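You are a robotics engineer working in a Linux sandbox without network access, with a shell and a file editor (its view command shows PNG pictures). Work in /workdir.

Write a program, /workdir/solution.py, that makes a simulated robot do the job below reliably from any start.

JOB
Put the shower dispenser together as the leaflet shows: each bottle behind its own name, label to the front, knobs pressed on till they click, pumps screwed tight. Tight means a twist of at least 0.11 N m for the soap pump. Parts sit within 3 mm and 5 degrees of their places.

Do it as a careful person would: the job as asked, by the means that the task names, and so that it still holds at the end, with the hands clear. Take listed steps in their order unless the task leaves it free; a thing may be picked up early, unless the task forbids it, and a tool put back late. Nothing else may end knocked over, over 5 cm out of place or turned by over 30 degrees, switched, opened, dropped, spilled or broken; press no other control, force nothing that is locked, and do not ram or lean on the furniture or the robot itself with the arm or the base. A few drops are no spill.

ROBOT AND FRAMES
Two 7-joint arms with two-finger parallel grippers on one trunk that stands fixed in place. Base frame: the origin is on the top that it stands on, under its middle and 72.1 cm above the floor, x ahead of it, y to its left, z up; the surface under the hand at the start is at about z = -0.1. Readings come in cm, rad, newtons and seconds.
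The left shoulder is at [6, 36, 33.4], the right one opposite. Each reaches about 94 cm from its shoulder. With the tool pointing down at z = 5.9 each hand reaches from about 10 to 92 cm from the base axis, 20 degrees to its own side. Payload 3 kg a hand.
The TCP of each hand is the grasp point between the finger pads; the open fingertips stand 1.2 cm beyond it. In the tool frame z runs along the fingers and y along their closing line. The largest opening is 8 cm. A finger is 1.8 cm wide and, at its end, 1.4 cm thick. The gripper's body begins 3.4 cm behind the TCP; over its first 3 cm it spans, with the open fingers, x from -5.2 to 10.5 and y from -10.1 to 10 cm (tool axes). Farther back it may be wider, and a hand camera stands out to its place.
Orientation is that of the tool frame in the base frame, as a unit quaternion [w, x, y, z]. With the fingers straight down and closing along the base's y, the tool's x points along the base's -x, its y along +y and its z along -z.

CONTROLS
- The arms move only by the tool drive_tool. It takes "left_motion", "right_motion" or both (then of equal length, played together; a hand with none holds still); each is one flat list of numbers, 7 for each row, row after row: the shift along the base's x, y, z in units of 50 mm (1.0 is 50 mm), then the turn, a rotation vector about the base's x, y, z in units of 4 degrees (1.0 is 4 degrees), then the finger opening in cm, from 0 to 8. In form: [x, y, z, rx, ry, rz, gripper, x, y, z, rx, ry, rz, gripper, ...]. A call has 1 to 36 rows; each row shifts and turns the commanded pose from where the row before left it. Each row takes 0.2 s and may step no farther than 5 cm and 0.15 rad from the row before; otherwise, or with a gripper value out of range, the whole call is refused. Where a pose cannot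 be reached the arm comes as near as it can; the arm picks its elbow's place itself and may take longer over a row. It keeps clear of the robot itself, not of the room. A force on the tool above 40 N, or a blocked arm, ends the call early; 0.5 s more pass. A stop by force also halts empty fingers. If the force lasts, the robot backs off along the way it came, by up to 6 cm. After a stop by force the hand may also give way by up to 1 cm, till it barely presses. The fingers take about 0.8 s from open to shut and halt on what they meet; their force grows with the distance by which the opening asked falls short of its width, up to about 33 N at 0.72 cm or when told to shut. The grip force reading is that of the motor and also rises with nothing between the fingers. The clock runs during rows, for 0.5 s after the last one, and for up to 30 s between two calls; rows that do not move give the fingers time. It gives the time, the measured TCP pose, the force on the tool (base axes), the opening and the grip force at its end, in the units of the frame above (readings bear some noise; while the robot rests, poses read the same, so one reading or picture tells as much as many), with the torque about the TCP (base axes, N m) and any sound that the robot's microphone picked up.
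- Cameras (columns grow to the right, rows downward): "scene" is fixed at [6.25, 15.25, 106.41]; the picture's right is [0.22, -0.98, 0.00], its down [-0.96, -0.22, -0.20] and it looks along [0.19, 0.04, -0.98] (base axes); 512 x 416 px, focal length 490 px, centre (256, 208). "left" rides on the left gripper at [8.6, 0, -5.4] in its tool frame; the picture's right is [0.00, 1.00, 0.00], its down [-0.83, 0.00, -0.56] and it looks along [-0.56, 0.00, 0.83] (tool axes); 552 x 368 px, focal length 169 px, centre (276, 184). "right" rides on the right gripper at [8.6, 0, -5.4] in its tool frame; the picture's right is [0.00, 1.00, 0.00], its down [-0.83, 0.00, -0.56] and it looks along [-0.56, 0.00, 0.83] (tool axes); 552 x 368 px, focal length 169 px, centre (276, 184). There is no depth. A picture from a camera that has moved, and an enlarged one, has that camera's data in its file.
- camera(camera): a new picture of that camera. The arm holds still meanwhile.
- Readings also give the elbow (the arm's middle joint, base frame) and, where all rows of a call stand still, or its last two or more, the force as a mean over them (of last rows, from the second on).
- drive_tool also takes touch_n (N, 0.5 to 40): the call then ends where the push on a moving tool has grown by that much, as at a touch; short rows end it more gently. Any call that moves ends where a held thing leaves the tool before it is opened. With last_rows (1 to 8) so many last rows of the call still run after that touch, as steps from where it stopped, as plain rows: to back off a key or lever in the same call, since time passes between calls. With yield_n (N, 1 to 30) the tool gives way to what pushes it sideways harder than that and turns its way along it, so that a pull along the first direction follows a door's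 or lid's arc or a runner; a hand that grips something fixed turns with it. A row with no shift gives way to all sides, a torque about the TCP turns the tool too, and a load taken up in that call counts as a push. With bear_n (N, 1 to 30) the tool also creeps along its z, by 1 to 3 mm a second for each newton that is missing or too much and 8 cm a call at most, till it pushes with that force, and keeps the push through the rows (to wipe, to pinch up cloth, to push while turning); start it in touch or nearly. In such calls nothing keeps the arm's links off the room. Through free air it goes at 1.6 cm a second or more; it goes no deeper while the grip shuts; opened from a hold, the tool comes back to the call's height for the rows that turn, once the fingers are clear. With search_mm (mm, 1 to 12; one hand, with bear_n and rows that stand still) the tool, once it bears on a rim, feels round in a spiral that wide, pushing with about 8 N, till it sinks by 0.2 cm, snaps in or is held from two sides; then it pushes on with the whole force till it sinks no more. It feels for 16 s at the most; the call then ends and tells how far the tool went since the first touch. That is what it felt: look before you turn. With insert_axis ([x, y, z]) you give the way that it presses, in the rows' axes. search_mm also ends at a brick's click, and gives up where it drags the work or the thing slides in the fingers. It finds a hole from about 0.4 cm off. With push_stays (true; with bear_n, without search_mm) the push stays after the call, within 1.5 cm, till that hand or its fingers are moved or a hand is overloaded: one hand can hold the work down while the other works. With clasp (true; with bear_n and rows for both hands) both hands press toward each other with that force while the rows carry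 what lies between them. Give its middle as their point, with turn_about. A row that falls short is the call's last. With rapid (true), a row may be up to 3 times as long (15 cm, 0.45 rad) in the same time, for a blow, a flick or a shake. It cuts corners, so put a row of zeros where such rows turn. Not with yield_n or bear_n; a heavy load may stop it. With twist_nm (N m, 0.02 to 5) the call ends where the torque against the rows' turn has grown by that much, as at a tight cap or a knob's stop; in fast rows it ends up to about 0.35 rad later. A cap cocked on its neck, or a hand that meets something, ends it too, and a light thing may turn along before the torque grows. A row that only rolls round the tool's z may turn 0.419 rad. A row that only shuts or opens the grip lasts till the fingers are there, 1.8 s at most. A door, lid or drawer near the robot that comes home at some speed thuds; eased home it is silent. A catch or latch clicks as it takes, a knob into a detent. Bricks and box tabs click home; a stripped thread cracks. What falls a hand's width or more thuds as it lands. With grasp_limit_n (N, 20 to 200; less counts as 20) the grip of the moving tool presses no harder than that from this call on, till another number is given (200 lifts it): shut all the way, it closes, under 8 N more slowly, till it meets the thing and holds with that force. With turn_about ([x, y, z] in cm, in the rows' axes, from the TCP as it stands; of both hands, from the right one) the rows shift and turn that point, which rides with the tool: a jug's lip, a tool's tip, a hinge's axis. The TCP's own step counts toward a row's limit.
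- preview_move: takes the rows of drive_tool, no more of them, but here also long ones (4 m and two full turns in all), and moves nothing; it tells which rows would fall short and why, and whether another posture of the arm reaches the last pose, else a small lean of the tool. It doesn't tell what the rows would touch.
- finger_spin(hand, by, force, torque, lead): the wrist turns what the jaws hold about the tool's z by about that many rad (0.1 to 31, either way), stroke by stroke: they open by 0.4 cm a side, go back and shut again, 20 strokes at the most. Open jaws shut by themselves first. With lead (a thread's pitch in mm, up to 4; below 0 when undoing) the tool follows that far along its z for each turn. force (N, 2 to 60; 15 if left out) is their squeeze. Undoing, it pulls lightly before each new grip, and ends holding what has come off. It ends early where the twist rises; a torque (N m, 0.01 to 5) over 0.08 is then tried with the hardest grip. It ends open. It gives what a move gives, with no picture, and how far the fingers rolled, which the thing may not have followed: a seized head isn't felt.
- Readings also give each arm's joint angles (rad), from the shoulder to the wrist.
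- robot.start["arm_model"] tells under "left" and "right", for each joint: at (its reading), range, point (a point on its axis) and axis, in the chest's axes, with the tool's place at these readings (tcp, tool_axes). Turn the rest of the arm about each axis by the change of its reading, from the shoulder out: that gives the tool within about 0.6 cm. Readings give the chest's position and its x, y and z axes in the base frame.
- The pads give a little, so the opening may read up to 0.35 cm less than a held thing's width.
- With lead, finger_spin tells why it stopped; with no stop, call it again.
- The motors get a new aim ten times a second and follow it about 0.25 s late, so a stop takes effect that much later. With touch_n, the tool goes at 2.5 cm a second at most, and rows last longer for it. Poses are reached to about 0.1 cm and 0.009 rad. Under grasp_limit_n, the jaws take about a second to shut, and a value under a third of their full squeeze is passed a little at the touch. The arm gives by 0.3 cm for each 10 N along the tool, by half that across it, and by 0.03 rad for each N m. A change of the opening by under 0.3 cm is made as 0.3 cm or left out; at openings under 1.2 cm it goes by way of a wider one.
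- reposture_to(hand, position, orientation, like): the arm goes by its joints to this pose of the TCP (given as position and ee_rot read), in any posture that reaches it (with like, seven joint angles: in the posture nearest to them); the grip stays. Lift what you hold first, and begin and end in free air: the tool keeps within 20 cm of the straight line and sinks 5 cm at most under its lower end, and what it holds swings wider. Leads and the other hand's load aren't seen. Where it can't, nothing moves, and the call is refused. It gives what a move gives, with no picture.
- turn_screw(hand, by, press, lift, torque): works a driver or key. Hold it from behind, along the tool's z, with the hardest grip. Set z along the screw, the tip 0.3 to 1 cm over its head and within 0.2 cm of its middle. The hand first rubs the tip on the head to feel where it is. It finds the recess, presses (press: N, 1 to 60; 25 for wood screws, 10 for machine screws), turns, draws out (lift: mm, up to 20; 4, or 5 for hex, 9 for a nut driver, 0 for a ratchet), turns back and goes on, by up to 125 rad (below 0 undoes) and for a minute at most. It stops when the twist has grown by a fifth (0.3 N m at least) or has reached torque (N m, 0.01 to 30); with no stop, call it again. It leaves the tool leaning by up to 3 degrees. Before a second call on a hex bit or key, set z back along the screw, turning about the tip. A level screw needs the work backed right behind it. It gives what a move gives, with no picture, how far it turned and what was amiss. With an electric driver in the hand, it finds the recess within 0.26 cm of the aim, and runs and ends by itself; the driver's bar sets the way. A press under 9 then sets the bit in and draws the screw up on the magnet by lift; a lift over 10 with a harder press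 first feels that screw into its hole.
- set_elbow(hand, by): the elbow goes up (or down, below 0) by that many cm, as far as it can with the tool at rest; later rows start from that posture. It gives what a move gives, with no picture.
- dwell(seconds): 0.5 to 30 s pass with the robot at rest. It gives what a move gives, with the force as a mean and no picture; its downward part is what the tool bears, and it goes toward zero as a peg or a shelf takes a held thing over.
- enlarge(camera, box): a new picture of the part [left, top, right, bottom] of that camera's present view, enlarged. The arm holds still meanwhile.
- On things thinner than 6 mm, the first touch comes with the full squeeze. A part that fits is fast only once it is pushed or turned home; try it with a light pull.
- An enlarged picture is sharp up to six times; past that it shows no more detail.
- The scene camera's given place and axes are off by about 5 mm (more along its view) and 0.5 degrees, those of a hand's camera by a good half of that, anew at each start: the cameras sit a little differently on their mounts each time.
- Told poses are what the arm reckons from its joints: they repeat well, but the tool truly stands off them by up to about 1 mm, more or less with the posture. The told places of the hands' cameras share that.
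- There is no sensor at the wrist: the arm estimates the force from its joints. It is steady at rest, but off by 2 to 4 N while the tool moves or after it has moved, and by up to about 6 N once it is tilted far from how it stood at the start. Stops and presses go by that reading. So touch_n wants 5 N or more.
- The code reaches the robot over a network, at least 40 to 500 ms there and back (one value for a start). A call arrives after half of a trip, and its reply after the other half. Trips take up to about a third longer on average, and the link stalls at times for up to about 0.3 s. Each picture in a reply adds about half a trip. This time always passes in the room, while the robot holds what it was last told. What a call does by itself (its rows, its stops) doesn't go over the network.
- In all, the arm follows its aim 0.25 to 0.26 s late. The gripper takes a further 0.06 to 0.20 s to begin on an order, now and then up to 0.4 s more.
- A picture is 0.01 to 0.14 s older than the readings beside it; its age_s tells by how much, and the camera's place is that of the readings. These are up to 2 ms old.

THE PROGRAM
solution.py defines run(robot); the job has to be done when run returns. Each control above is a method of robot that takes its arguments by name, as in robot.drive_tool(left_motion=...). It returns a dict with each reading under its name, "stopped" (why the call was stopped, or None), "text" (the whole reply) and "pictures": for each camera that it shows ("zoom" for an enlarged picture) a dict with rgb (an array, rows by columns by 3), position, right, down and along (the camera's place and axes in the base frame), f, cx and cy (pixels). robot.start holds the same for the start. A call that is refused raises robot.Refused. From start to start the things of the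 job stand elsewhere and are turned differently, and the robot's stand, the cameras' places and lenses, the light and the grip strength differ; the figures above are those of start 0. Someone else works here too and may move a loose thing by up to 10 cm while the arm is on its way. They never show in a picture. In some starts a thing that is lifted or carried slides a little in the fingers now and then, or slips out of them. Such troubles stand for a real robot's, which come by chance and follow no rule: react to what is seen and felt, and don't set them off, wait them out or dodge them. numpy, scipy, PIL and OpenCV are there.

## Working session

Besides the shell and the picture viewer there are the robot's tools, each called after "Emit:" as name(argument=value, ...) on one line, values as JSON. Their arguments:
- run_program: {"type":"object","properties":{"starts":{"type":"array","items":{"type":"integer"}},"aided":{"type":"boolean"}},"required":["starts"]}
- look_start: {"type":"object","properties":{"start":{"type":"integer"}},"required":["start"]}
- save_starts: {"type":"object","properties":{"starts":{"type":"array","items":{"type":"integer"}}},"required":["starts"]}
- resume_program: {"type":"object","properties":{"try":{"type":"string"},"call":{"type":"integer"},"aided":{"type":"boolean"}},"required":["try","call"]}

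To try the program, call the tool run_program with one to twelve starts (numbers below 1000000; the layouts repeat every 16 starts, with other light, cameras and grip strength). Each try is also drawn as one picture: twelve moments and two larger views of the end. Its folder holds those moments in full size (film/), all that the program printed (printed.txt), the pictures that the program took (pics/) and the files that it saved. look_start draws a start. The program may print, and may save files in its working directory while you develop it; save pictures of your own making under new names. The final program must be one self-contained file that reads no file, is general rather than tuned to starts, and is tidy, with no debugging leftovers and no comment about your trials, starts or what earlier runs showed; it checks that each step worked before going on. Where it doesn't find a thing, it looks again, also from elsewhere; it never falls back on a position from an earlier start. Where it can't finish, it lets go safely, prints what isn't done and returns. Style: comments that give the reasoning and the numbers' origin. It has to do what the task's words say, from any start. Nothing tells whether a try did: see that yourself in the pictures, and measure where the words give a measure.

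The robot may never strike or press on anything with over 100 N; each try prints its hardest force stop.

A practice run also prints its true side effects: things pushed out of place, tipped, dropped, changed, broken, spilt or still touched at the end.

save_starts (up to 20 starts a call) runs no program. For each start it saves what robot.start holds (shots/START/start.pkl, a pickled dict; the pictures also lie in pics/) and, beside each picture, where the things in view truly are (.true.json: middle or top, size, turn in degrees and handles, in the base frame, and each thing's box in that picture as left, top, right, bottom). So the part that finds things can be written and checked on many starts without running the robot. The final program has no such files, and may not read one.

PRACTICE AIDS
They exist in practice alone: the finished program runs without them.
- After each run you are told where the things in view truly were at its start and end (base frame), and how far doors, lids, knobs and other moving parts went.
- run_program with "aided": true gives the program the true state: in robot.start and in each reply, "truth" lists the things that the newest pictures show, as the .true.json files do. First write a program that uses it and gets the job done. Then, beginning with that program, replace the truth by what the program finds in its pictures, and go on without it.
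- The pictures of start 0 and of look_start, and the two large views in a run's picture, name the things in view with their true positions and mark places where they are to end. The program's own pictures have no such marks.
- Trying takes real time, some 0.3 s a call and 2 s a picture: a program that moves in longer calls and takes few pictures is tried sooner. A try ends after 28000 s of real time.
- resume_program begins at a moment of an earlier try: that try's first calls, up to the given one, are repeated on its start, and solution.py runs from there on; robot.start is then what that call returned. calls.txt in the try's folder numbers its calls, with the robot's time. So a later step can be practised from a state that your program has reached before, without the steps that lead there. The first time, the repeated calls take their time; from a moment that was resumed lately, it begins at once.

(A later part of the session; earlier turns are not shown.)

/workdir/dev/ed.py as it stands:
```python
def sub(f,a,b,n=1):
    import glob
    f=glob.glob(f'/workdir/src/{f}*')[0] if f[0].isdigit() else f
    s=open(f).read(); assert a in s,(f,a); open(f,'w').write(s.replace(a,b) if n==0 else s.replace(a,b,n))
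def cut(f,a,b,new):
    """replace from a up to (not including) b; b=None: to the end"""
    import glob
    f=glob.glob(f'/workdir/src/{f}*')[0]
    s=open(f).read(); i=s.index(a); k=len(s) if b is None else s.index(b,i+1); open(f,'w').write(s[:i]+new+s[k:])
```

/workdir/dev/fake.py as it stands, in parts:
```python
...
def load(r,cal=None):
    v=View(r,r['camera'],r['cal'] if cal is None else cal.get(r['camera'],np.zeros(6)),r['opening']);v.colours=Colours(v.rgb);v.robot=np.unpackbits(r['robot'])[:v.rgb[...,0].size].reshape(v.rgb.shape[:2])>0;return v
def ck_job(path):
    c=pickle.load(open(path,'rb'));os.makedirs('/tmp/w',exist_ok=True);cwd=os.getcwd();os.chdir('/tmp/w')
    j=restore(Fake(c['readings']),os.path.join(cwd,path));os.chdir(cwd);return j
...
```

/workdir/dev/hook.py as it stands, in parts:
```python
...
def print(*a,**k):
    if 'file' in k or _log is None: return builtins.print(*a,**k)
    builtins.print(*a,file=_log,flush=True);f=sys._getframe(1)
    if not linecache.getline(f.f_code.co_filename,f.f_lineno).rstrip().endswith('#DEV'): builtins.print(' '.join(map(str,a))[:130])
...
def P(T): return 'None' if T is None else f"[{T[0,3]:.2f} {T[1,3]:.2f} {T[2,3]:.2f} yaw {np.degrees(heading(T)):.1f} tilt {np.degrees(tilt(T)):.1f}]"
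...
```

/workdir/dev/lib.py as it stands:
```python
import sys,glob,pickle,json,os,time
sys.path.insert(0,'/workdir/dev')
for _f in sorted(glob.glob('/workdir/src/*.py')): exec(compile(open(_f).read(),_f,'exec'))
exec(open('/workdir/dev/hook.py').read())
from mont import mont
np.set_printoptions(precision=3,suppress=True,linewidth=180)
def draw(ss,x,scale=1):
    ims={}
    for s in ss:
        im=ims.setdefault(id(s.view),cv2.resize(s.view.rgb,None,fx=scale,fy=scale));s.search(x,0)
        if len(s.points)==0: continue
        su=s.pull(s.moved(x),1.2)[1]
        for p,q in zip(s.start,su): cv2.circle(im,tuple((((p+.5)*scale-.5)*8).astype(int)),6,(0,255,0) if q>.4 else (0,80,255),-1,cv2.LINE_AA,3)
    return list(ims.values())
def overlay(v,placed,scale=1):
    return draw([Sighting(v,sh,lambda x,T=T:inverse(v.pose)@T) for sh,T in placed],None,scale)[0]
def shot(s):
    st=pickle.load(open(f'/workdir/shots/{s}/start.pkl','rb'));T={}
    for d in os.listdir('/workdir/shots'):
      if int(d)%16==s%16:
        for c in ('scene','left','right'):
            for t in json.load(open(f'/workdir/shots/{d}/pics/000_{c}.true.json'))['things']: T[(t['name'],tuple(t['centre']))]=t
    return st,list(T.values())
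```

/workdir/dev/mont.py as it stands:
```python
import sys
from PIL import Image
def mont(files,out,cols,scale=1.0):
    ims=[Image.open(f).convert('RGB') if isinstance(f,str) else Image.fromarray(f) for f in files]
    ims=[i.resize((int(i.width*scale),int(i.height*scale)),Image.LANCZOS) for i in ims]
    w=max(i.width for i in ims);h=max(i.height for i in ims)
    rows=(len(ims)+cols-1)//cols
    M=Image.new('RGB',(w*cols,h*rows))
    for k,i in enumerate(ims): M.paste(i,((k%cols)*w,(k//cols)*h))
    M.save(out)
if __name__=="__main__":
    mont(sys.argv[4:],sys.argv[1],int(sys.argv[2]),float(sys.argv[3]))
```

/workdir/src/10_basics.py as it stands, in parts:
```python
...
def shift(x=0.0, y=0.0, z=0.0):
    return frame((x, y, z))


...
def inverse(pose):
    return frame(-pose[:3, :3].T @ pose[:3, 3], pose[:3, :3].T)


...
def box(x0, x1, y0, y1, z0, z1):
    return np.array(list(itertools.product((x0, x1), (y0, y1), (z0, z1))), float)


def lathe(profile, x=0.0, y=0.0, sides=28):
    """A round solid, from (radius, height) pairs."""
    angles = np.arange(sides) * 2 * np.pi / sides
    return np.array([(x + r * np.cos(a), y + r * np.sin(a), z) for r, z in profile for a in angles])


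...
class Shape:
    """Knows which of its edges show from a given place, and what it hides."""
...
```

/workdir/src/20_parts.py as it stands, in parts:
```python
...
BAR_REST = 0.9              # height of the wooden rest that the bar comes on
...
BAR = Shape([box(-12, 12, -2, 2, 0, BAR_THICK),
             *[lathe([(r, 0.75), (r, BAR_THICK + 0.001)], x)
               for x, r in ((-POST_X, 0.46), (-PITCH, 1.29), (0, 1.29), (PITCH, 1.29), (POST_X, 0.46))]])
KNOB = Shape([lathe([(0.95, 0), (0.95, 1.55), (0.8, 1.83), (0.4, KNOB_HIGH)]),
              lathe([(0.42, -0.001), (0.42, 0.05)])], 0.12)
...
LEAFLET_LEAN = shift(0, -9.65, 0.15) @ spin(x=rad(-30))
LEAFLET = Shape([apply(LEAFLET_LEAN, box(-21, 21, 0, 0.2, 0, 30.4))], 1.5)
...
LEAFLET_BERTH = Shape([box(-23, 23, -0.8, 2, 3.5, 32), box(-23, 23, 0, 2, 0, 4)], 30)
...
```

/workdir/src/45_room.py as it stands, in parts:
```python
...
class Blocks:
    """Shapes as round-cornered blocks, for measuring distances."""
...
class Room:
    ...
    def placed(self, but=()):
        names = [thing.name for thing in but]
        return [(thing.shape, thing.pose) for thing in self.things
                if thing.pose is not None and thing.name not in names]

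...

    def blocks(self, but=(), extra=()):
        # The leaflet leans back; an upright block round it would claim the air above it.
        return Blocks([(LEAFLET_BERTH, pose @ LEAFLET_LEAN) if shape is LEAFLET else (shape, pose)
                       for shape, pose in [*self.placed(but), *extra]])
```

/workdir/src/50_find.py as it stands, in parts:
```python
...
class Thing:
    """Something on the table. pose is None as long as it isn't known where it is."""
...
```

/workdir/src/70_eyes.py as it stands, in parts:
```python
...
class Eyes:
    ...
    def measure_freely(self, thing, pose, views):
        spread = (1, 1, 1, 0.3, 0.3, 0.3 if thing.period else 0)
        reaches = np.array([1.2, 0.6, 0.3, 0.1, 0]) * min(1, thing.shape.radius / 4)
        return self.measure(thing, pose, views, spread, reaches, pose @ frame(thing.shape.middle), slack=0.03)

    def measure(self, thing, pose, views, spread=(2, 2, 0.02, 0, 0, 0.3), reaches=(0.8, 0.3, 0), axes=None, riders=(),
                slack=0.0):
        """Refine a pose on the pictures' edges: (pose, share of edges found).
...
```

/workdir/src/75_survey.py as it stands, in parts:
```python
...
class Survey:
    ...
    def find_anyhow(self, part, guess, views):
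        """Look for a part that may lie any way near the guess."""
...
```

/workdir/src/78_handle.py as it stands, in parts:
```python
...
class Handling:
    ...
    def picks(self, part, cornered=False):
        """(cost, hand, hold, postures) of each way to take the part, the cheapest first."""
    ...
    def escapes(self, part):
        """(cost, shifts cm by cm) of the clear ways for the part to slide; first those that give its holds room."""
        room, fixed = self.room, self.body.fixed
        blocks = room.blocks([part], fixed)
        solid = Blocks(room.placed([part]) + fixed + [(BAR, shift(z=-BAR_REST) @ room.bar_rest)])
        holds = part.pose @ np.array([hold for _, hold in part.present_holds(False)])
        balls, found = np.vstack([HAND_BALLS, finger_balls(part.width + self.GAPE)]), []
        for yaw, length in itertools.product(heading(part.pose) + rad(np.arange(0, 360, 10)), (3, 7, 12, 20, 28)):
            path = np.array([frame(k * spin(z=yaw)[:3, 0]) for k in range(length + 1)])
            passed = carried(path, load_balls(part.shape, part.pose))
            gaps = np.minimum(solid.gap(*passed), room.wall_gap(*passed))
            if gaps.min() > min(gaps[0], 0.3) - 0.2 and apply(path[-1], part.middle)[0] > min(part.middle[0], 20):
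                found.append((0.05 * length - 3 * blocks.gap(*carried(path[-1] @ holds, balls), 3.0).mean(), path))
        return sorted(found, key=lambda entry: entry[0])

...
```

Emit:
run_program(starts=[3025,3027,3018,3031,3021,3016], aided=true)

```text
start 3025: the program ran to its end; ended at 826 s after 457 calls; force stops 0; side effects: none; picture: runs/063_start3025/film.png
truly, at the start (base frame, cm): dispenser caddy middle [37.7, 24.5, 5.4], turned -68.0 degrees; drip dish middle [22.1, 9.9, 0.2], turned -81.0 degrees; shampoo bottle middle [20.1, 53.1, 5.4], turned -82.0 degrees; conditioner bottle middle [27.5, 64.0, 5.4], turned -132.0 degrees; body wash bottle middle [29.6, 42.9, 5.4], turned -104.0 degrees; locking bar middle [38.9, 53.1, 0.7], turned -91.0 degrees; lock knob middle [34.8, 7.3, 0.4], turned -99.0 degrees; lock knob middle [29.6, 5.3, 0.4], turned -114.0 degrees; soap pump middle [38.3, 3.1, 6.7], turned -91.0 degrees; soap pump middle [38.2, -3.9, 6.7], turned -91.0 degrees; soap pump middle [38.1, -10.9, 6.7], turned -91.0 degrees; leaflet middle [59.4, 28.4, 12.7], turned -89.0 degrees
truly, at the end (base frame, cm): dispenser caddy middle [37.7, 24.5, 5.4], turned -68.0 degrees; drip dish middle [35.1, 23.5, 1.0], turned -68.0 degrees; shampoo bottle middle [37.3, 31.7, 6.2], turned -68.0 degrees; conditioner bottle middle [39.8, 25.4, 6.2], turned -68.0 degrees; body wash bottle middle [42.3, 19.0, 6.2], turned -68.0 degrees; locking bar middle [49.1, 21.7, 0.6], turned -88.0 degrees; lock knob middle [34.8, 7.3, 0.4], turned -99.0 degrees; lock knob middle [29.6, 5.3, 0.4], turned -114.0 degrees; soap pump middle [38.3, 3.1, 6.7], turned -91.0 degrees; soap pump middle [38.2, -3.9, 6.7], turned -91.0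 degrees; soap pump middle [38.1, -10.9, 6.7], turned -91.0 degrees; leaflet middle [60.0, 28.5, 12.7], turned -89.0 degrees
INDUCED drip dish 73
INDUCED locking bar 336
locking bar: the locking bar lies too much askew for its usual holds
locking bar: no hand can get a true hold on the locking bar
locking bar: no hand can get at the locking bar
locking bar: the locking bar lies too much askew for its usual holds
locking bar: no hand can get a true hold on the locking bar
locking bar: no hand can get at the locking bar
locking bar: the locking bar lies too much askew for its usual holds
locking bar: no hand can get a true hold on the locking bar
locking bar: no hand can get at the locking bar
locking bar: the locking bar lies too much askew for its usual holds
locking bar: no hand can get a true hold on the locking bar
locking bar: no hand can get at the locking bar
locking bar: the locking bar lies too much askew for its usual holds
locking bar: no hand can get a true hold on the locking bar
locking bar: no hand can get at the locking bar
locking bar: the locking bar lies too much askew for its usual holds
locking bar: no hand can get a true hold on the locking bar
locking bar: no hand can get at the locking bar
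locking bar: the locking bar lies too much askew for its usual holds
locking bar: no hand can get a true hold on the locking bar
[True, True, True, True, False]

start 3027: the program ran to its end; ended at 878 s after 443 calls; force stops 0; side effects: none; picture: runs/063_start3027/film.png
truly, at the start (base frame, cm): dispenser caddy middle [39.1, -25.3, 5.7], turned -94.0 degrees; drip dish middle [23.6, -50.3, 0.5], turned -57.0 degrees; shampoo bottle middle [16.3, -5.7, 5.7], turned -70.0 degrees; conditioner bottle middle [30.5, 14.1, 5.7], turned -106.0 degrees; body wash bottle middle [29.0, -2.5, 5.7], turned -113.0 degrees; locking bar middle [41.3, 6.2, 1.0], turned -87.0 degrees; lock knob middle [33.4, -46.6, 0.7], turned -102.0 degrees; lock knob middle [34.2, -55.7, 0.7], turned -62.0 degrees; soap pump middle [42.8, -44.5, 7.0], turned -89.0 degrees; soap pump middle [42.9, -51.5, 7.0], turned -89.0 degrees; soap pump middle [43.1, -58.4, 7.0], turned -89.0 degrees; leaflet middle [63.2, -15.7, 13.0], turned -80.0 degrees
truly, at the end (base frame, cm): dispenser caddy middle [39.1, -25.4, 5.7], turned -94.0 degrees; drip dish middle [36.4, -25.2, 1.3], turned -94.0 degrees; shampoo bottle middle [41.8, -18.8, 6.5], turned -94.0 degrees; conditioner bottle middle [41.4, -25.6, 6.5], turned -94.0 degrees; body wash bottle middle [41.0, -32.4, 6.5], turned -94.0 degrees; locking bar middle [41.3, -25.5, 10.0], turned -94.0 degrees; lock knob middle [33.4, -46.6, 0.7], turned -102.0 degrees; lock knob middle [34.2, -55.7, 0.7], turned -62.0 degrees; soap pump middle [42.8, -44.5, 7.0], turned -89.0 degrees; soap pump middle [42.9, -51.5, 7.0], turned -89.0 degrees; soap pump middle [43.1, -58.4, 7.0], turned -89.0 degrees; leaflet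 middle [63.4, -15.6, 13.0], turned -80.0 degrees
INDUCED drip dish 71
INDUCED locking bar 320
locking bar: the locking bar lies too much askew for its usual holds
locking bar: no hand can get a true hold on the locking bar
locking bar: the locking bar lies too much askew for its usual holds
locking bar: no hand can get a true hold on the locking bar
[True, True, True, True, True]

start 3018: the program ran to its end; ended at 1848 s after 1029 calls; force stops 0; side effects: none; picture: runs/063_start3018/film.png
truly, at the start (base frame, cm): dispenser caddy middle [39.2, -21.3, 5.5], turned -67.0 degrees; drip dish middle [17.7, -44.0, 0.2], turned -101.0 degrees; shampoo bottle middle [19.3, 9.8, 5.4], turned -54.0 degrees; conditioner bottle middle [34.0, 10.7, 5.4], turned -116.0 degrees; body wash bottle middle [22.4, -10.3, 5.4], turned -109.0 degrees; locking bar middle [42.4, 10.1, 0.8], turned -95.0 degrees; lock knob middle [32.0, -37.0, 0.5], turned -69.0 degrees; lock knob middle [28.5, -45.1, 0.5], turned -115.0 degrees; soap pump middle [37.3, -40.4, 6.7], turned -96.0 degrees; soap pump middle [36.6, -47.3, 6.7], turned -96.0 degrees; soap pump middle [35.9, -54.3, 6.7], turned -96.0 degrees; leaflet middle [61.9, -19.2, 12.7], turned -96.0 degrees
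truly, at the end (base frame, cm): dispenser caddy middle [39.2, -21.3, 5.5], turned -67.0 degrees; drip dish middle [36.6, -22.4, 1.0], turned 113.0 degrees; shampoo bottle middle [38.6, -14.2, 6.2], turned -66.0 degrees; conditioner bottle middle [41.3, -20.3, 6.2], turned -66.0 degrees; body wash bottle middle [44.0, -26.7, 6.2], turned -67.0 degrees; locking bar middle [46.9, 5.2, -0.1], turned 87.0 degrees; lock knob middle [32.0, -37.0, 0.5], turned -69.0 degrees; soap pump middle [37.3, -40.4, 6.7], turned -96.0 degrees; soap pump middle [36.6, -47.3, 6.7], turned -96.0 degrees; soap pump middle [35.9, -54.3, 6.7], turned -96.0 degrees; leaflet middle [62.9, -19.1, 12.7], turned -94.0 degrees
drop: the drip dish is not where it was
INDUCED drip dish 124
drip dish: no hand can get a true hold on the drip dish
drip dish: the drip dish is not where it was
INDUCED locking bar 426
locking bar: the locking bar lies too much askew for its usual holds
locking bar: no hand can get a true hold on the locking bar
locking bar: the fingers met something on their way round the locking bar
locking bar: the fingers met something on their way round the locking bar
locking bar: the fingers met something on their way round the locking bar
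locking bar: the fingers met something on their way round the locking bar
locking bar: the fingers met something on their way round the locking bar
locking bar: the fingers met something on their way round the locking bar
locking bar: the fingers met something on their way round the locking bar
locking bar: the fingers met something on their way round the locking bar
locking bar: the fingers met something on their way round the locking bar
locking bar: the fingers met something on their way round the locking bar
locking bar: the fingers met something on their way round the locking bar
locking bar: the fingers met something on their way round the locking bar
locking bar: the fingers met something on their way round the locking bar
locking bar: the fingers met something on their way round the locking bar
locking bar: the fingers met something on their way round the locking bar
locking bar: the fingers met something on their way round the locking bar
locking bar: the fingers met something on their way round the locking bar
[True, True, True, True, False]

start 3031: the program ran to its end; ended at 892 s after 455 calls; force stops 0; side effects: none; picture: runs/063_start3031/film.png
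truly, at the start (base frame, cm): dispenser caddy middle [33.5, -24.8, 5.9], turned -98.0 degrees; drip dish middle [17.9, -46.3, 0.6], turned -94.0 degrees; shampoo bottle middle [18.1, 6.4, 5.8], turned -72.0 degrees; conditioner bottle middle [14.1, 15.3, 5.8], turned -76.0 degrees; body wash bottle middle [13.9, -10.7, 5.8], turned -60.0 degrees; locking bar middle [36.3, 6.3, 1.2], turned -92.0 degrees; lock knob middle [28.1, -43.2, 0.9], turned -92.0 degrees; lock knob middle [24.5, -52.4, 0.9], turned -115.0 degrees; soap pump middle [34.6, -43.7, 7.1], turned -92.0 degrees; soap pump middle [34.4, -50.7, 7.1], turned -92.0 degrees; soap pump middle [34.2, -57.7, 7.1], turned -92.0 degrees; leaflet middle [58.3, -19.9, 13.2], turned -97.0 degrees
truly, at the end (base frame, cm): dispenser caddy middle [33.5, -24.8, 5.9], turned -98.0 degrees; drip dish middle [30.7, -24.4, 1.4], turned -98.0 degrees; shampoo bottle middle [36.7, -18.4, 6.6], turned -98.0 degrees; conditioner bottle middle [35.8, -25.1, 6.6], turned -98.0 degrees; body wash bottle middle [34.8, -31.8, 6.6], turned -98.0 degrees; locking bar middle [35.8, -25.1, 10.1], turned 82.0 degrees; lock knob middle [28.1, -43.2, 0.9], turned -92.0 degrees; lock knob middle [24.5, -52.4, 0.9], turned -115.0 degrees; soap pump middle [34.6, -43.7, 7.1], turned -92.0 degrees; soap pump middle [34.4, -50.7, 7.1], turned -92.0 degrees; soap pump middle [34.2, -57.7, 7.1], turned -92.0 degrees; leaflet middle [58.6, -19.9, 13.2], turned -97.0 degrees
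INDUCED drip dish 74
INDUCED locking bar 357
locking bar: the locking bar lies too much askew for its usual holds
locking bar: no hand can get a true hold on the locking bar
[True, True, True, True, True]

start 3021: the program ran to its end; ended at 985 s after 589 calls; force stops 0; side effects: none; picture: runs/063_start3021/film.png
truly, at the start (base frame, cm): dispenser caddy middle [32.2, -19.0, 5.3], turned -80.0 degrees; drip dish middle [21.5, -50.3, 0.0], turned -104.0 degrees; shampoo bottle middle [27.9, 7.9, 5.2], turned -99.0 degrees; conditioner bottle middle [15.4, 7.2, 5.2], turned -127.0 degrees; body wash bottle middle [17.2, -11.4, 5.2], turned -60.0 degrees; locking bar middle [37.3, 8.7, 0.6], turned -92.0 degrees; lock knob middle [32.3, -35.0, 0.3], turned -100.0 degrees; lock knob middle [28.6, -39.1, 0.3], turned -105.0 degrees; soap pump middle [40.5, -41.4, 6.5], turned -87.0 degrees; soap pump middle [40.9, -48.4, 6.5], turned -87.0 degrees; soap pump middle [41.3, -55.4, 6.5], turned -87.0 degrees; leaflet middle [62.1, -29.9, 12.6], turned -81.0 degrees
truly, at the end (base frame, cm): dispenser caddy middle [32.2, -19.0, 5.3], turned -80.0 degrees; drip dish middle [29.4, -19.6, 0.8], turned -80.0 degrees; shampoo bottle middle [33.2, -11.9, 6.0], turned -80.0 degrees; conditioner bottle middle [34.4, -18.6, 6.0], turned -80.0 degrees; body wash bottle middle [35.7, -25.3, 6.0], turned -80.0 degrees; locking bar middle [34.4, -18.6, 9.5], turned 100.0 degrees; lock knob middle [32.3, -35.0, 0.3], turned -100.0 degrees; lock knob middle [28.6, -39.1, 0.3], turned -105.0 degrees; soap pump middle [40.5, -41.4, 6.5], turned -87.0 degrees; soap pump middle [40.9, -48.4, 6.5], turned -87.0 degrees; soap pump middle [41.3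, -55.4, 6.5], turned -87.0 degrees; leaflet middle [62.7, -29.9, 12.6], turned -82.0 degrees
INDUCED drip dish 64
drip dish: the drip dish slipped out of the fingers
body wash bottle: the body wash bottle slipped out of the fingers
INDUCED locking bar 495
locking bar: the locking bar lies too much askew for its usual holds
locking bar: no hand can get a true hold on the locking bar
[True, True, True, True, True]

start 3016: the program ran to its end; ended at 812 s after 512 calls; force stops 0; side effects: none; picture: runs/063_start3016/film.png
truly, at the start (base frame, cm): dispenser caddy middle [40.2, -17.0, 5.3], turned -62.0 degrees; drip dish middle [25.0, -39.6, 0.0], turned -99.0 degrees; shampoo bottle middle [14.1, 10.0, 5.2], turned -45.0 degrees; conditioner bottle middle [28.1, 12.0, 5.2], turned -112.0 degrees; body wash bottle middle [20.8, -5.3, 5.2], turned -48.0 degrees; locking bar middle [37.4, 12.0, 0.6], turned -86.0 degrees; lock knob middle [33.9, -34.9, 0.3], turned -89.0 degrees; lock knob middle [32.4, -46.9, 0.3], turned -60.0 degrees; soap pump middle [40.9, -37.9, 6.5], turned -86.0 degrees; soap pump middle [41.4, -44.9, 6.5], turned -86.0 degrees; soap pump middle [41.8, -51.9, 6.5], turned -86.0 degrees; leaflet middle [61.7, -17.3, 12.5], turned -86.0 degrees
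truly, at the end (base frame, cm): dispenser caddy middle [40.2, -17.0, 5.3], turned -62.0 degrees; drip dish middle [37.7, -18.2, 0.8], turned -62.0 degrees; shampoo bottle middle [39.0, -9.8, 6.0], turned -62.0 degrees; conditioner bottle middle [42.3, -15.9, 6.0], turned -62.0 degrees; body wash bottle middle [45.4, -22.0, 6.0], turned -62.0 degrees; locking bar middle [50.1, -20.3, 1.3], turned 97.0 degrees; lock knob middle [33.9, -34.9, 0.3], turned -89.0 degrees; lock knob middle [32.4, -46.9, 0.3], turned -60.0 degrees; soap pump middle [40.9, -37.9, 6.5], turned -86.0 degrees; soap pump middle [41.4, -44.9, 6.5], turned -86.0 degrees; leaflet middle [62.4, -17.4, 12.5], turned -87.0 degrees
INDUCED drip dish 68
INDUCED locking bar 337
locking bar: no hand can get a true hold on the locking bar
locking bar: no hand can get at the locking bar
locking bar: no hand can get a true hold on the locking bar
locking bar: no hand can get at the locking bar
locking bar: no hand can get a true hold on the locking bar
locking bar: no hand can get at the locking bar
locking bar: no hand can get a true hold on the locking bar
locking bar: no hand can get at the locking bar
locking bar: no hand can get a true hold on the locking bar
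locking bar: no hand can get at the locking bar
locking bar: no hand can get a true hold on the locking bar
locking bar: no hand can get at the locking bar
locking bar: no hand can get a true hold on the locking bar
locking bar: no hand can get at the locking bar
locking bar: no hand can get a true hold on the locking bar
locking bar: no hand can get at the locking bar
locking bar: no hand can get a true hold on the locking bar
locking bar: no hand can get at the locking bar
locking bar: no hand can get a true hold on the locking bar
locking bar: no hand can get at the locking bar
[True, True, True, True, False]
```

```bash
cd /workdir && for r in runs/063*; do echo $r; grep "INDUCED\|examined\|drag\|turned over" $r/log.txt | cut -c1-160 | head -24; done
```

```text
runs/063_start3016
INDUCED drip dish 68
examined drip dish 0.74 [48.40 -0.15 1.24 yaw -87.8 tilt 180.0]
   turned over [48.41 -0.15 -0.59 yaw -87.9 tilt 2.0]
INDUCED locking bar 337
examined locking bar 0.61 [49.76 -20.37 1.28 yaw 97.6 tilt 70.4]
examined locking bar 0.61 [49.74 -20.36 1.21 yaw 97.6 tilt 70.4]
examined locking bar 0.61 [49.76 -20.35 1.22 yaw 97.6 tilt 70.4]
examined locking bar 0.61 [49.75 -20.36 1.23 yaw 97.6 tilt 70.4]
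examined locking bar 0.62 [49.74 -20.37 1.23 yaw -82.4 tilt 70.4]
examined locking bar 0.62 [49.73 -20.36 1.25 yaw 97.6 tilt 70.4]
examined locking bar 0.61 [49.75 -20.36 1.24 yaw -82.4 tilt 70.4]
examined locking bar 0.62 [49.75 -20.35 1.23 yaw -82.4 tilt 70.4]
examined locking bar 0.61 [49.75 -20.36 1.25 yaw 97.6 tilt 70.4]
examined locking bar 0.62 [49.75 -20.36 1.23 yaw 97.6 tilt 70.4]
runs/063_start3018
examined drip dish 0.67 [17.72 -44.07 -0.47 yaw -100.5 tilt 1.9]
INDUCED drip dish 124
examined drip dish 0.59 [47.59 -22.08 2.29 yaw 106.2 tilt 132.6]
   turned over [48.73 -21.72 1.20 yaw 106.1 tilt 46.0]
   drag [-2.99 27.84  0.  ] 2 [6.68 -1.05 1.36 yaw 37.0 tilt 118.8] [-0.2  0.6  1.3]
   dragged [-0.14  1.94  0.  ] [-0.4 -1.8 -0.1] None
examined drip dish 0.56 [48.12 -21.55 0.17 yaw 105.5 tilt 4.0]
examined drip dish 0.71 [69.22 23.31 1.07 yaw 174.0 tilt 179.9]
   turned over [69.16 23.33 -0.58 yaw 174.0 tilt 0.2]
INDUCED locking bar 426
examined locking bar 0.64 [51.34 -13.03 -0.45 yaw -95.4 tilt 13.3]
   drag [-7.08 27.09  0.  ] 28 [-7.57 -0.02 1.71 yaw -89.9 tilt 176.2] [-2.5  1.8  7.9]
   dragged [-4.79 18.07  0.03] [-0.6  0.6  0.6] stopped in row 26 (left hand): the force on the tool changed by as much as was asked; the commanded pose now lie
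examined locking bar 0.74 [46.86 5.19 -0.59 yaw -93.2 tilt 1.9]
examined locking bar 0.72 [46.90 5.20 -0.61 yaw 86.8 tilt 2.3]
examined locking bar 0.72 [46.90 5.20 -0.60 yaw -93.2 tilt 2.3]
examined locking bar 0.72 [46.87 5.19 -0.62 yaw -93.2 tilt 1.2]
examined locking bar 0.73 [46.90 5.21 -0.61 yaw 86.8 tilt 2.3]
examined locking bar 0.72 [46.92 5.20 -0.61 yaw -93.2 tilt 2.3]
examined locking bar 0.72 [46.88 5.19 -0.61 yaw 86.8 tilt 1.2]
examined locking bar 0.72 [46.87 5.21 -0.61 yaw 86.8 tilt 1.3]
examined locking bar 0.74 [46.87 5.22 -0.58 yaw -93.2 tilt 1.9]
examined locking bar 0.73 [46.89 5.20 -0.59 yaw 86.8 tilt 2.2]
examined locking bar 0.73 [46.90 5.19 -0.61 yaw 86.7 tilt 2.5]
runs/063_start3021
INDUCED drip dish 64
examined drip dish 0.73 [45.82 -23.22 -0.56 yaw 93.1 tilt 1.7]
examined drip dish 0.64 [24.22 -18.64 1.22 yaw -81.4 tilt 166.6]
   turned over [23.78 -18.67 -0.56 yaw -81.5 tilt 12.1]
examined body wash bottle 0.7 [15.63 -9.13 1.88 yaw 40.3 tilt 90.2]
examined body wash bottle 0.78 [58.42 9.52 1.92 yaw -179.0 tilt 90.3]
INDUCED locking bar 495
examined locking bar 0.61 [50.26 -25.80 -0.55 yaw 98.1 tilt 17.1]
   drag [-3.92 27.72  0.  ] 28 [9.05 0.29 1.79 yaw -89.8 tilt 162.6] [1.  1.4 7.9]
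   dragged [-3.95 27.62  0.01] [ 2.8 -5.9  8.4] None
examined locking bar 0.72 [46.03 1.87 -0.72 yaw -81.9 tilt 3.0]
runs/063_start3025
INDUCED drip dish 73
examined drip dish 0.75 [46.81 35.83 1.28 yaw -88.6 tilt 179.8]
   turned over [46.82 35.83 -0.54 yaw -88.6 tilt 1.7]
INDUCED locking bar 336
examined locking bar 0.71 [49.11 21.81 0.21 yaw 91.7 tilt 22.9]
examined locking bar 0.71 [49.14 21.81 0.20 yaw 91.7 tilt 22.8]
examined locking bar 0.71 [49.15 21.81 0.22 yaw -88.3 tilt 22.9]
examined locking bar 0.71 [49.14 21.82 0.21 yaw 91.7 tilt 22.8]
examined locking bar 0.71 [49.12 21.81 0.20 yaw 91.7 tilt 23.0]
examined locking bar 0.71 [49.13 21.81 0.22 yaw 91.7 tilt 23.2]
examined locking bar 0.71 [49.14 21.80 0.20 yaw -88.3 tilt 22.9]
runs/063_start3027
INDUCED drip dish 71
examined drip dish 0.74 [49.78 -20.68 1.63 yaw -75.0 tilt 179.3]
   turned over [49.77 -20.67 -0.13 yaw -75.0 tilt 1.1]
INDUCED locking bar 320
examined locking bar 0.74 [49.06 -16.27 -0.18 yaw 96.1 tilt 1.7]
   drag [-2.99 27.84  0.  ] 5 [9.06 -0.02 1.86 yaw 89.8 tilt 178.3] [-2.8 -0.9  8.8]
   dragged [-0.44  4.97 -0.02] [-0.7 -4.6  7.5] None
examined locking bar 0.74 [48.63 -11.28 -0.20 yaw -83.8 tilt 1.9]
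   drag [-3.03 27.84  0.  ] 28 [-9.16 -0.32 2.06 yaw -90.2 tilt 164.8] [-2.5 -2.5  8.2]
   dragged [-1.48 13.95 -0.02] [-2.5 -0.1  1.2] stopped in row 20 (right hand): the force on the tool changed by as much as was asked; the commanded pose now li
examined locking bar 0.73 [47.46 2.72 -0.32 yaw -83.3 tilt 1.8]
runs/063_start3031
INDUCED drip dish 74
examined drip dish 0.72 [46.92 -13.73 1.77 yaw -97.6 tilt 179.7]
   turned over [46.90 -13.74 0.01 yaw -97.6 tilt 1.7]
INDUCED locking bar 357
examined locking bar 0.72 [46.45 -18.59 -0.06 yaw -98.3 tilt 2.3]
   drag [-5.69 27.41  0.  ] 28 [-7.51 -0.27 2.03 yaw -90.0 tilt 165.0] [ 1.1 -0.1  5.2]
   dragged [-5.75 27.25  0.01] [ 0.2 -4.9  2.6] None
examined locking bar 0.74 [41.58 8.22 -0.12 yaw 86.6 tilt 1.7]
```

```bash
cd /workdir && ls runs/063_start3018/v*pick* | tail -8; python dev/mont.py /tmp/m.png 3 0.9 $(ls runs/063_start3018/v*pick* | tail -3) $(ls runs/063_start3018/v*exam* | tail -3); ls runs/063_start3018/ex_* | tr '\n' ' '; grep -n "bar_rest" src/*.py dev/*.py
```

```text
runs/063_start3018/v090_pick.jpg
runs/063_start3018/v094_pick.jpg
runs/063_start3018/v098_pick.jpg
runs/063_start3018/v102_pick.jpg
runs/063_start3018/v106_pick.jpg
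runs/063_start3018/v110_pick.jpg
runs/063_start3018/v114_pick.jpg
runs/063_start3018/v118_pick.jpg
runs/063_start3018/ex_1017.pkl runs/063_start3018/ex_144.pkl runs/063_start3018/ex_181.pkl runs/063_start3018/ex_236.pkl runs/063_start3018/ex_450.pkl runs/063_start3018/ex_483.pkl runs/063_start3018/ex_512.pkl runs/063_start3018/ex_548.pkl runs/063_start3018/ex_578.pkl runs/063_start3018/ex_607.pkl runs/063_start3018/ex_646.pkl runs/063_start3018/ex_675.pkl runs/063_start3018/ex_704.pkl runs/063_start3018/ex_739.pkl runs/063_start3018/ex_778.pkl runs/063_start3018/ex_807.pkl runs/063_start3018/ex_81.pkl runs/063_start3018/ex_847.pkl runs/063_start3018/ex_876.pkl runs/063_start3018/ex_907.pkl runs/063_start3018/ex_947.pkl runs/063_start3018/ex_977.pkl src/45_room.py:91:        self.bar_rest = None        # where the bar first lay: its wooden rest stays there
src/75_survey.py:45:        room.bar_rest = kit.bar.pose
src/78_handle.py:81:        blocks = Blocks(room.placed([part]) + [(BAR, room.bar_rest)] + body.fixed)
src/78_handle.py:327:        solid = Blocks(room.placed([part]) + fixed + [(BAR, shift(z=-BAR_REST) @ room.bar_rest)])
src/80_job.py:20:        if not self.insist("looking round", self.survey.begin, lambda: self.room.bar_rest is not None, 4):
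dev/final_v1.py:581:        self.bar_rest = None        # where the bar first lay: its wooden rest stays there
dev/final_v1.py:1845:        room.bar_rest = kit.bar.pose
dev/final_v1.py:2234:        blocks = Blocks(room.placed([part]) + [(BAR, room.bar_rest)] + body.fixed)
dev/final_v1.py:2672:        if not self.insist("looking round", self.survey.begin, lambda: self.room.bar_rest is not None, 4):
dev/final_v2.py:586:        self.bar_rest = None        # where the bar first lay: its wooden rest stays there
dev/final_v2.py:1947:        room.bar_rest = kit.bar.pose
dev/final_v2.py:2354:        blocks = Blocks(room.placed([part]) + [(BAR, room.bar_rest)] + body.fixed)
dev/final_v2.py:2817:        if not self.insist("looking round", self.survey.begin, lambda: self.room.bar_rest is not None, 4):
dev/kdrag.py:6:        s=n%16;j=fake_job(s);k=j.kit;j.room.cruise=BOTTLE_HIGH;j.room.bar_rest=k.bar.pose
dev/kin.py:32:    j=fake_job(s);k=j.kit;rng=np.random.default_rng([s,move]);j.room.cruise=BOTTLE_HIGH;j.room.bar_rest=k.bar.pose
dev/kpick.py:8:        s=n%16;j=fake_job(s);k=j.kit;j.room.cruise=BOTTLE_HIGH;j.room.bar_rest=k.bar.pose
dev/r3.py:21:    j.insist("looking round",j.survey.begin,lambda:j.room.bar_rest is not None,4)
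dev/r9.py:5:    j.insist("looking round", j.survey.begin, lambda: j.room.bar_rest is not None, 4)
```

View /tmp/m.png

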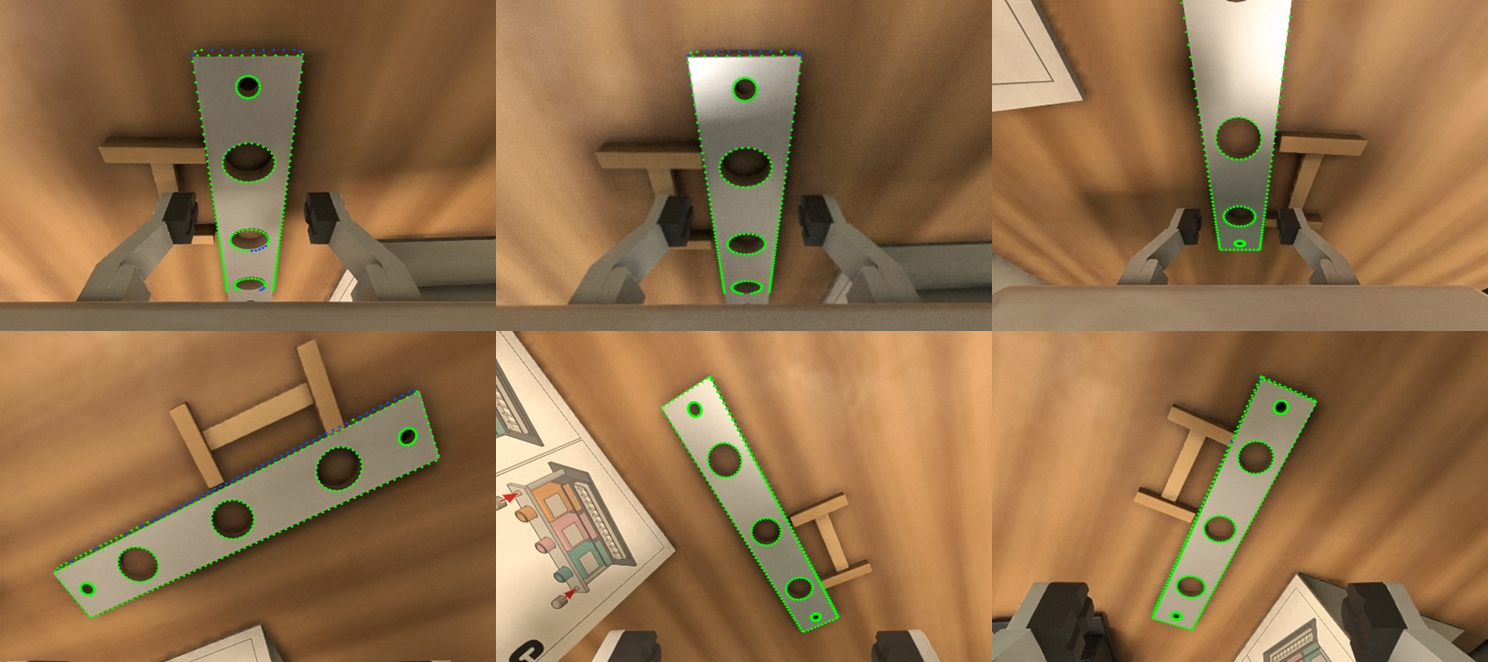

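```bash
cd /workdir/dev && cat > /tmp/t.py <<'EOF'
from fake import *
run='../runs/063_start3018'
j=ck_job(run+'/ck_x1017.pkl');i,g,raws=pickle.load(open(run+'/ex_1017.pkl','rb'));vs=[load(r) for r in raws]
j.kit.bar.pose=j.eyes.measure_freely(j.kit.bar,g,vs)[0]
T=shift(z=-BAR_REST)@j.room.bar_rest;print(P(T))
def mk(a,b,c,d,e): return Shape([box(-a,a,-d,d,0,e),*[box(s*a,s*b,-c,c,0,BAR_REST) for s in(1,-1)]])
p=[3,3.9,2.5,.6,.5]
def sc(p):
    th=Thing('rest',mk(*p),'wood',[np.eye(4)]);return j.eyes.measure(th,T,vs,(.2,.2,0.02,0,0,.01),(.3,0))
for it in range(2):
  for k in range(5):
    best=max((sc(p[:k]+[p[k]+d]+p[k+1:])[1],d) for d in(-.2,-.1,0,.1,.2));p[k]+=best[1]
  print(p,best)
T2=sc(p)[0];print(P(inverse(T)@T2))
cv2.imwrite('/tmp/o.png',np.hstack([overlay(v,[(mk(*p),T2)]) for v in vs])[...,::-1])
EOF
PYTHONPATH=$PYTHONPATH:. python /tmp/t.py; sed -n 35,56p ../src/50_*.py; grep -n "room.things\|kit.things\|self.things" ../src/*.py r*.py hook.py kin.py
```

```text
[42.24 10.11 -0.47 yaw 84.8 tilt 0.0]
[3, 4.1, 2.4, 0.6, 0.4] (0.6996511754711168, -0.1)
[3, 4.1, 2.4, 0.6, 0.4] (0.6996511754711168, 0)
[-0.66 -0.30 -0.02 yaw -0.5 tilt 0.0]
        self.maps["print"] = 1 - self.maps["wood"]

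    def __getitem__(self, name):
        return self.maps[name]


class Thing:
    """Something on the table. pose is None as long as it isn't known where it is."""

    def __init__(self, name, shape, colour, rests, period=2 * np.pi):
        self.name, self.shape, self.colour = name, shape, colour
        self.rests = rests          # the ways it can lie on the table, the usual one first
        self.period = period        # the turn about its z after which its outline is the same
        self.pose = None
        self.askew = False          # whether it lies otherwise than in its usual way
        self.last_pose = None       # where to begin looking for it
        self.bearers = []           # things that it stands in or on, which don't hide it

    @property
    def middle(self):
        return apply(self.pose, self.shape.middle)

../src/45_room.py:87:        self.things = things
../src/45_room.py:104:        return [(thing.shape, thing.pose) for thing in self.things
../src/55_kit.py:212:        self.things = [self.leaflet, self.caddy, self.rack, *self.parts]
../src/70_eyes.py:168:        alike = [(other.shape, other.pose) for other in room.things if other is not thing and other.pose is not None
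../src/75_survey.py:46:        for t in kit.things: print(t.name, P(t.pose), getattr(t, 'facing', '')) #DEV
../src/80_job.py:11:        self.room = Room(self.kit.things)
r6.py:10:        if part not in _plan: _plan[part]=rng.integers(1,7) if rng.uniform()<DROPS[b.room.things.index(part)-3] else -1
hook.py:37:    ts=j.room.things
hook.py:43:    c=pickle.load(open(path,'rb'));j=Job(Proxy(robot,c['start'],c['n']));ts=j.room.things
```

View /tmp/o.png

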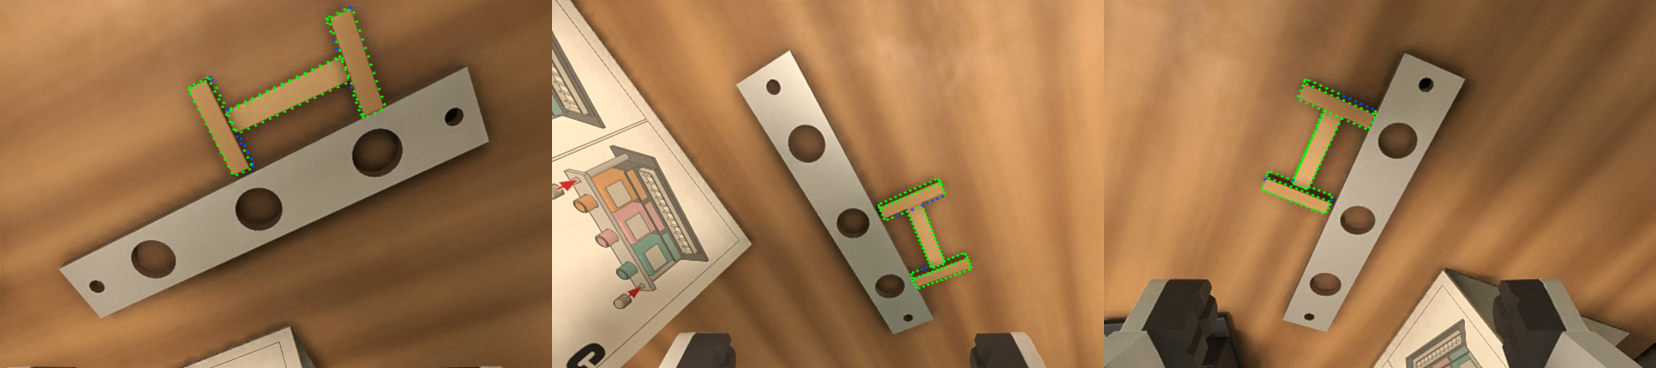

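```bash
cd /workdir/dev && python - <<'EOF'
from ed import *
sub('20','''KNOB = Shape([lathe([(0.95, 0)''','''# Its H-shaped rest, in the frame of the bar on it; 0.6 cm larger than it is, since it is not seen itself.
REST = Shape([box(-3, 3, -1.2, 1.2, -BAR_REST, -0.5), *[box(s * 2.4, s * 4.7, -3, 3, -BAR_REST, 0) for s in (1, -1)]])
KNOB = Shape([lathe([(0.95, 0)''')
sub('45','''    def blocks(self, but=(), extra=()):
        # The leaflet leans back; an upright block round it would claim the air above it.
        return Blocks([(LEAFLET_BERTH, pose @ LEAFLET_LEAN) if shape is LEAFLET else (shape, pose)
                       for shape, pose in [*self.placed(but), *extra]])
''','''    def obstacles(self, but=()):
        return self.placed(but) + [(REST, self.bar_rest)] * (self.bar_rest is not None)

    def blocks(self, but=(), extra=()):
        # The leaflet leans back; an upright block round it would claim the air above it.
        return Blocks([(LEAFLET_BERTH, pose @ LEAFLET_LEAN) if shape is LEAFLET else (shape, pose)
                       for shape, pose in [*self.obstacles(but), *extra]])
''')
sub('78','Blocks(room.placed([part]) + [(BAR, room.bar_rest)] + body.fixed)','Blocks(room.obstacles([part]) + body.fixed)')
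sub('78','''        blocks = room.blocks([part], fixed)
        solid = Blocks(room.placed([part]) + fixed + [(BAR, shift(z=-BAR_REST) @ room.bar_rest)])
''','''        blocks, solid = room.blocks([part], fixed), Blocks(room.obstacles([part]) + fixed)
''')
EOF
cat > /tmp/t.py <<'EOF'
from fake import *
run='../runs/063_start3018'
j=ck_job(run+'/ck_x1017.pkl');i,g,raws=pickle.load(open(run+'/ex_1017.pkl','rb'));vs=[load(r) for r in raws]
j.survey.find_anyhow(j.kit.bar,g,vs);p=j.kit.bar;print(P(p.pose),p.askew,p.fallen)
for c,h,hold,q in j.handling.picks(p)[:6]: print(round(c,2),h,P(hold))
EOF
PYTHONPATH=$PYTHONPATH:. python /tmp/t.py | tail -8; grep "^take locking" ../runs/063_start3018/log.txt | cut -c1-90 | tail -17
```

```text
      trial [46.99 5.08 -0.59 yaw 86.8 tilt 156.3] 0.36 0.29
      trial [47.15 5.16 -0.79 yaw -93.4 tilt 24.7] 0.34 0.3
      trial [46.90 5.20 -0.58 yaw 86.8 tilt 2.3] 0.8 0.72
      trial [46.90 5.20 -0.58 yaw -93.2 tilt 2.3] 0.8 0.72
      trial [46.90 5.20 -0.58 yaw -93.2 tilt 2.4] 0.8 0.72
      trial [46.90 5.19 -0.59 yaw 86.8 tilt 2.4] 0.8 0.72
examined locking bar 0.72 [46.90 5.20 -0.58 yaw 86.8 tilt 2.3]
[46.90 5.20 -0.37 yaw 86.8 tilt 2.3] True False
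take locking bar left 2.59 [-1.50 0.00 1.33 yaw 180.0 tilt 171.4] [ 0.37  0.55  0.22  2.39
take locking bar right 2.93 [5.30 0.00 1.33 yaw 180.0 tilt 180.0] [ 0.87  0.73 -0.02  1.91
take locking bar left 3.1 [-5.30 0.00 1.33 yaw -0.0 tilt 180.0] [ 0.83  0.52 -0.2   2.4   
take locking bar left 2.74 [-5.30 0.00 1.33 yaw 180.0 tilt 180.0] [ 0.57  0.51 -0.01  2.41
take locking bar right 3.46 [5.30 0.00 1.33 yaw -0.0 tilt 180.0] [ 0.39  0.82  0.45  1.87 
take locking bar left 3.09 [-5.30 0.00 1.33 yaw -0.0 tilt 180.0] [ 0.85  0.53 -0.22  2.4  
take locking bar left 3.66 [5.30 0.00 1.33 yaw 180.0 tilt 171.4] [0.37 0.52 0.19 2.44 0.3 
take locking bar left 3.79 [5.30 0.00 1.33 yaw 180.0 tilt 171.4] [ 1.29  0.65 -0.59  2.33 
take locking bar right 3.13 [-5.30 0.00 1.33 yaw -0.0 tilt 180.0] [ 0.87  0.74 -0.02  1.91
take locking bar left 2.75 [5.30 0.00 1.33 yaw -0.0 tilt 180.0] [ 0.58  0.51 -0.02  2.42 -
take locking bar right 3.49 [5.30 0.00 1.33 yaw -0.0 tilt 180.0] [ 0.37  0.82  0.48  1.87 
take locking bar left 3.1 [-5.30 0.00 1.33 yaw -0.0 tilt 180.0] [ 0.86  0.53 -0.22  2.4   
take locking bar left 3.66 [5.30 0.00 1.33 yaw 180.0 tilt 171.4] [0.37 0.52 0.19 2.44 0.31
take locking bar right 3.13 [5.30 0.00 1.33 yaw 180.0 tilt 180.0] [ 0.86  0.74 -0.01  1.9 
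take locking bar left 2.75 [-5.30 0.00 1.33 yaw 180.0 tilt 180.0] [ 0.58  0.51 -0.02  2.42
take locking bar right 3.47 [-5.30 0.00 1.33 yaw 180.0 tilt 180.0] [ 0.38  0.82  0.46  1.8
take locking bar left 3.1 [5.30 0.00 1.33 yaw 180.0 tilt 180.0] [ 0.86  0.53 -0.22  2.4   
```

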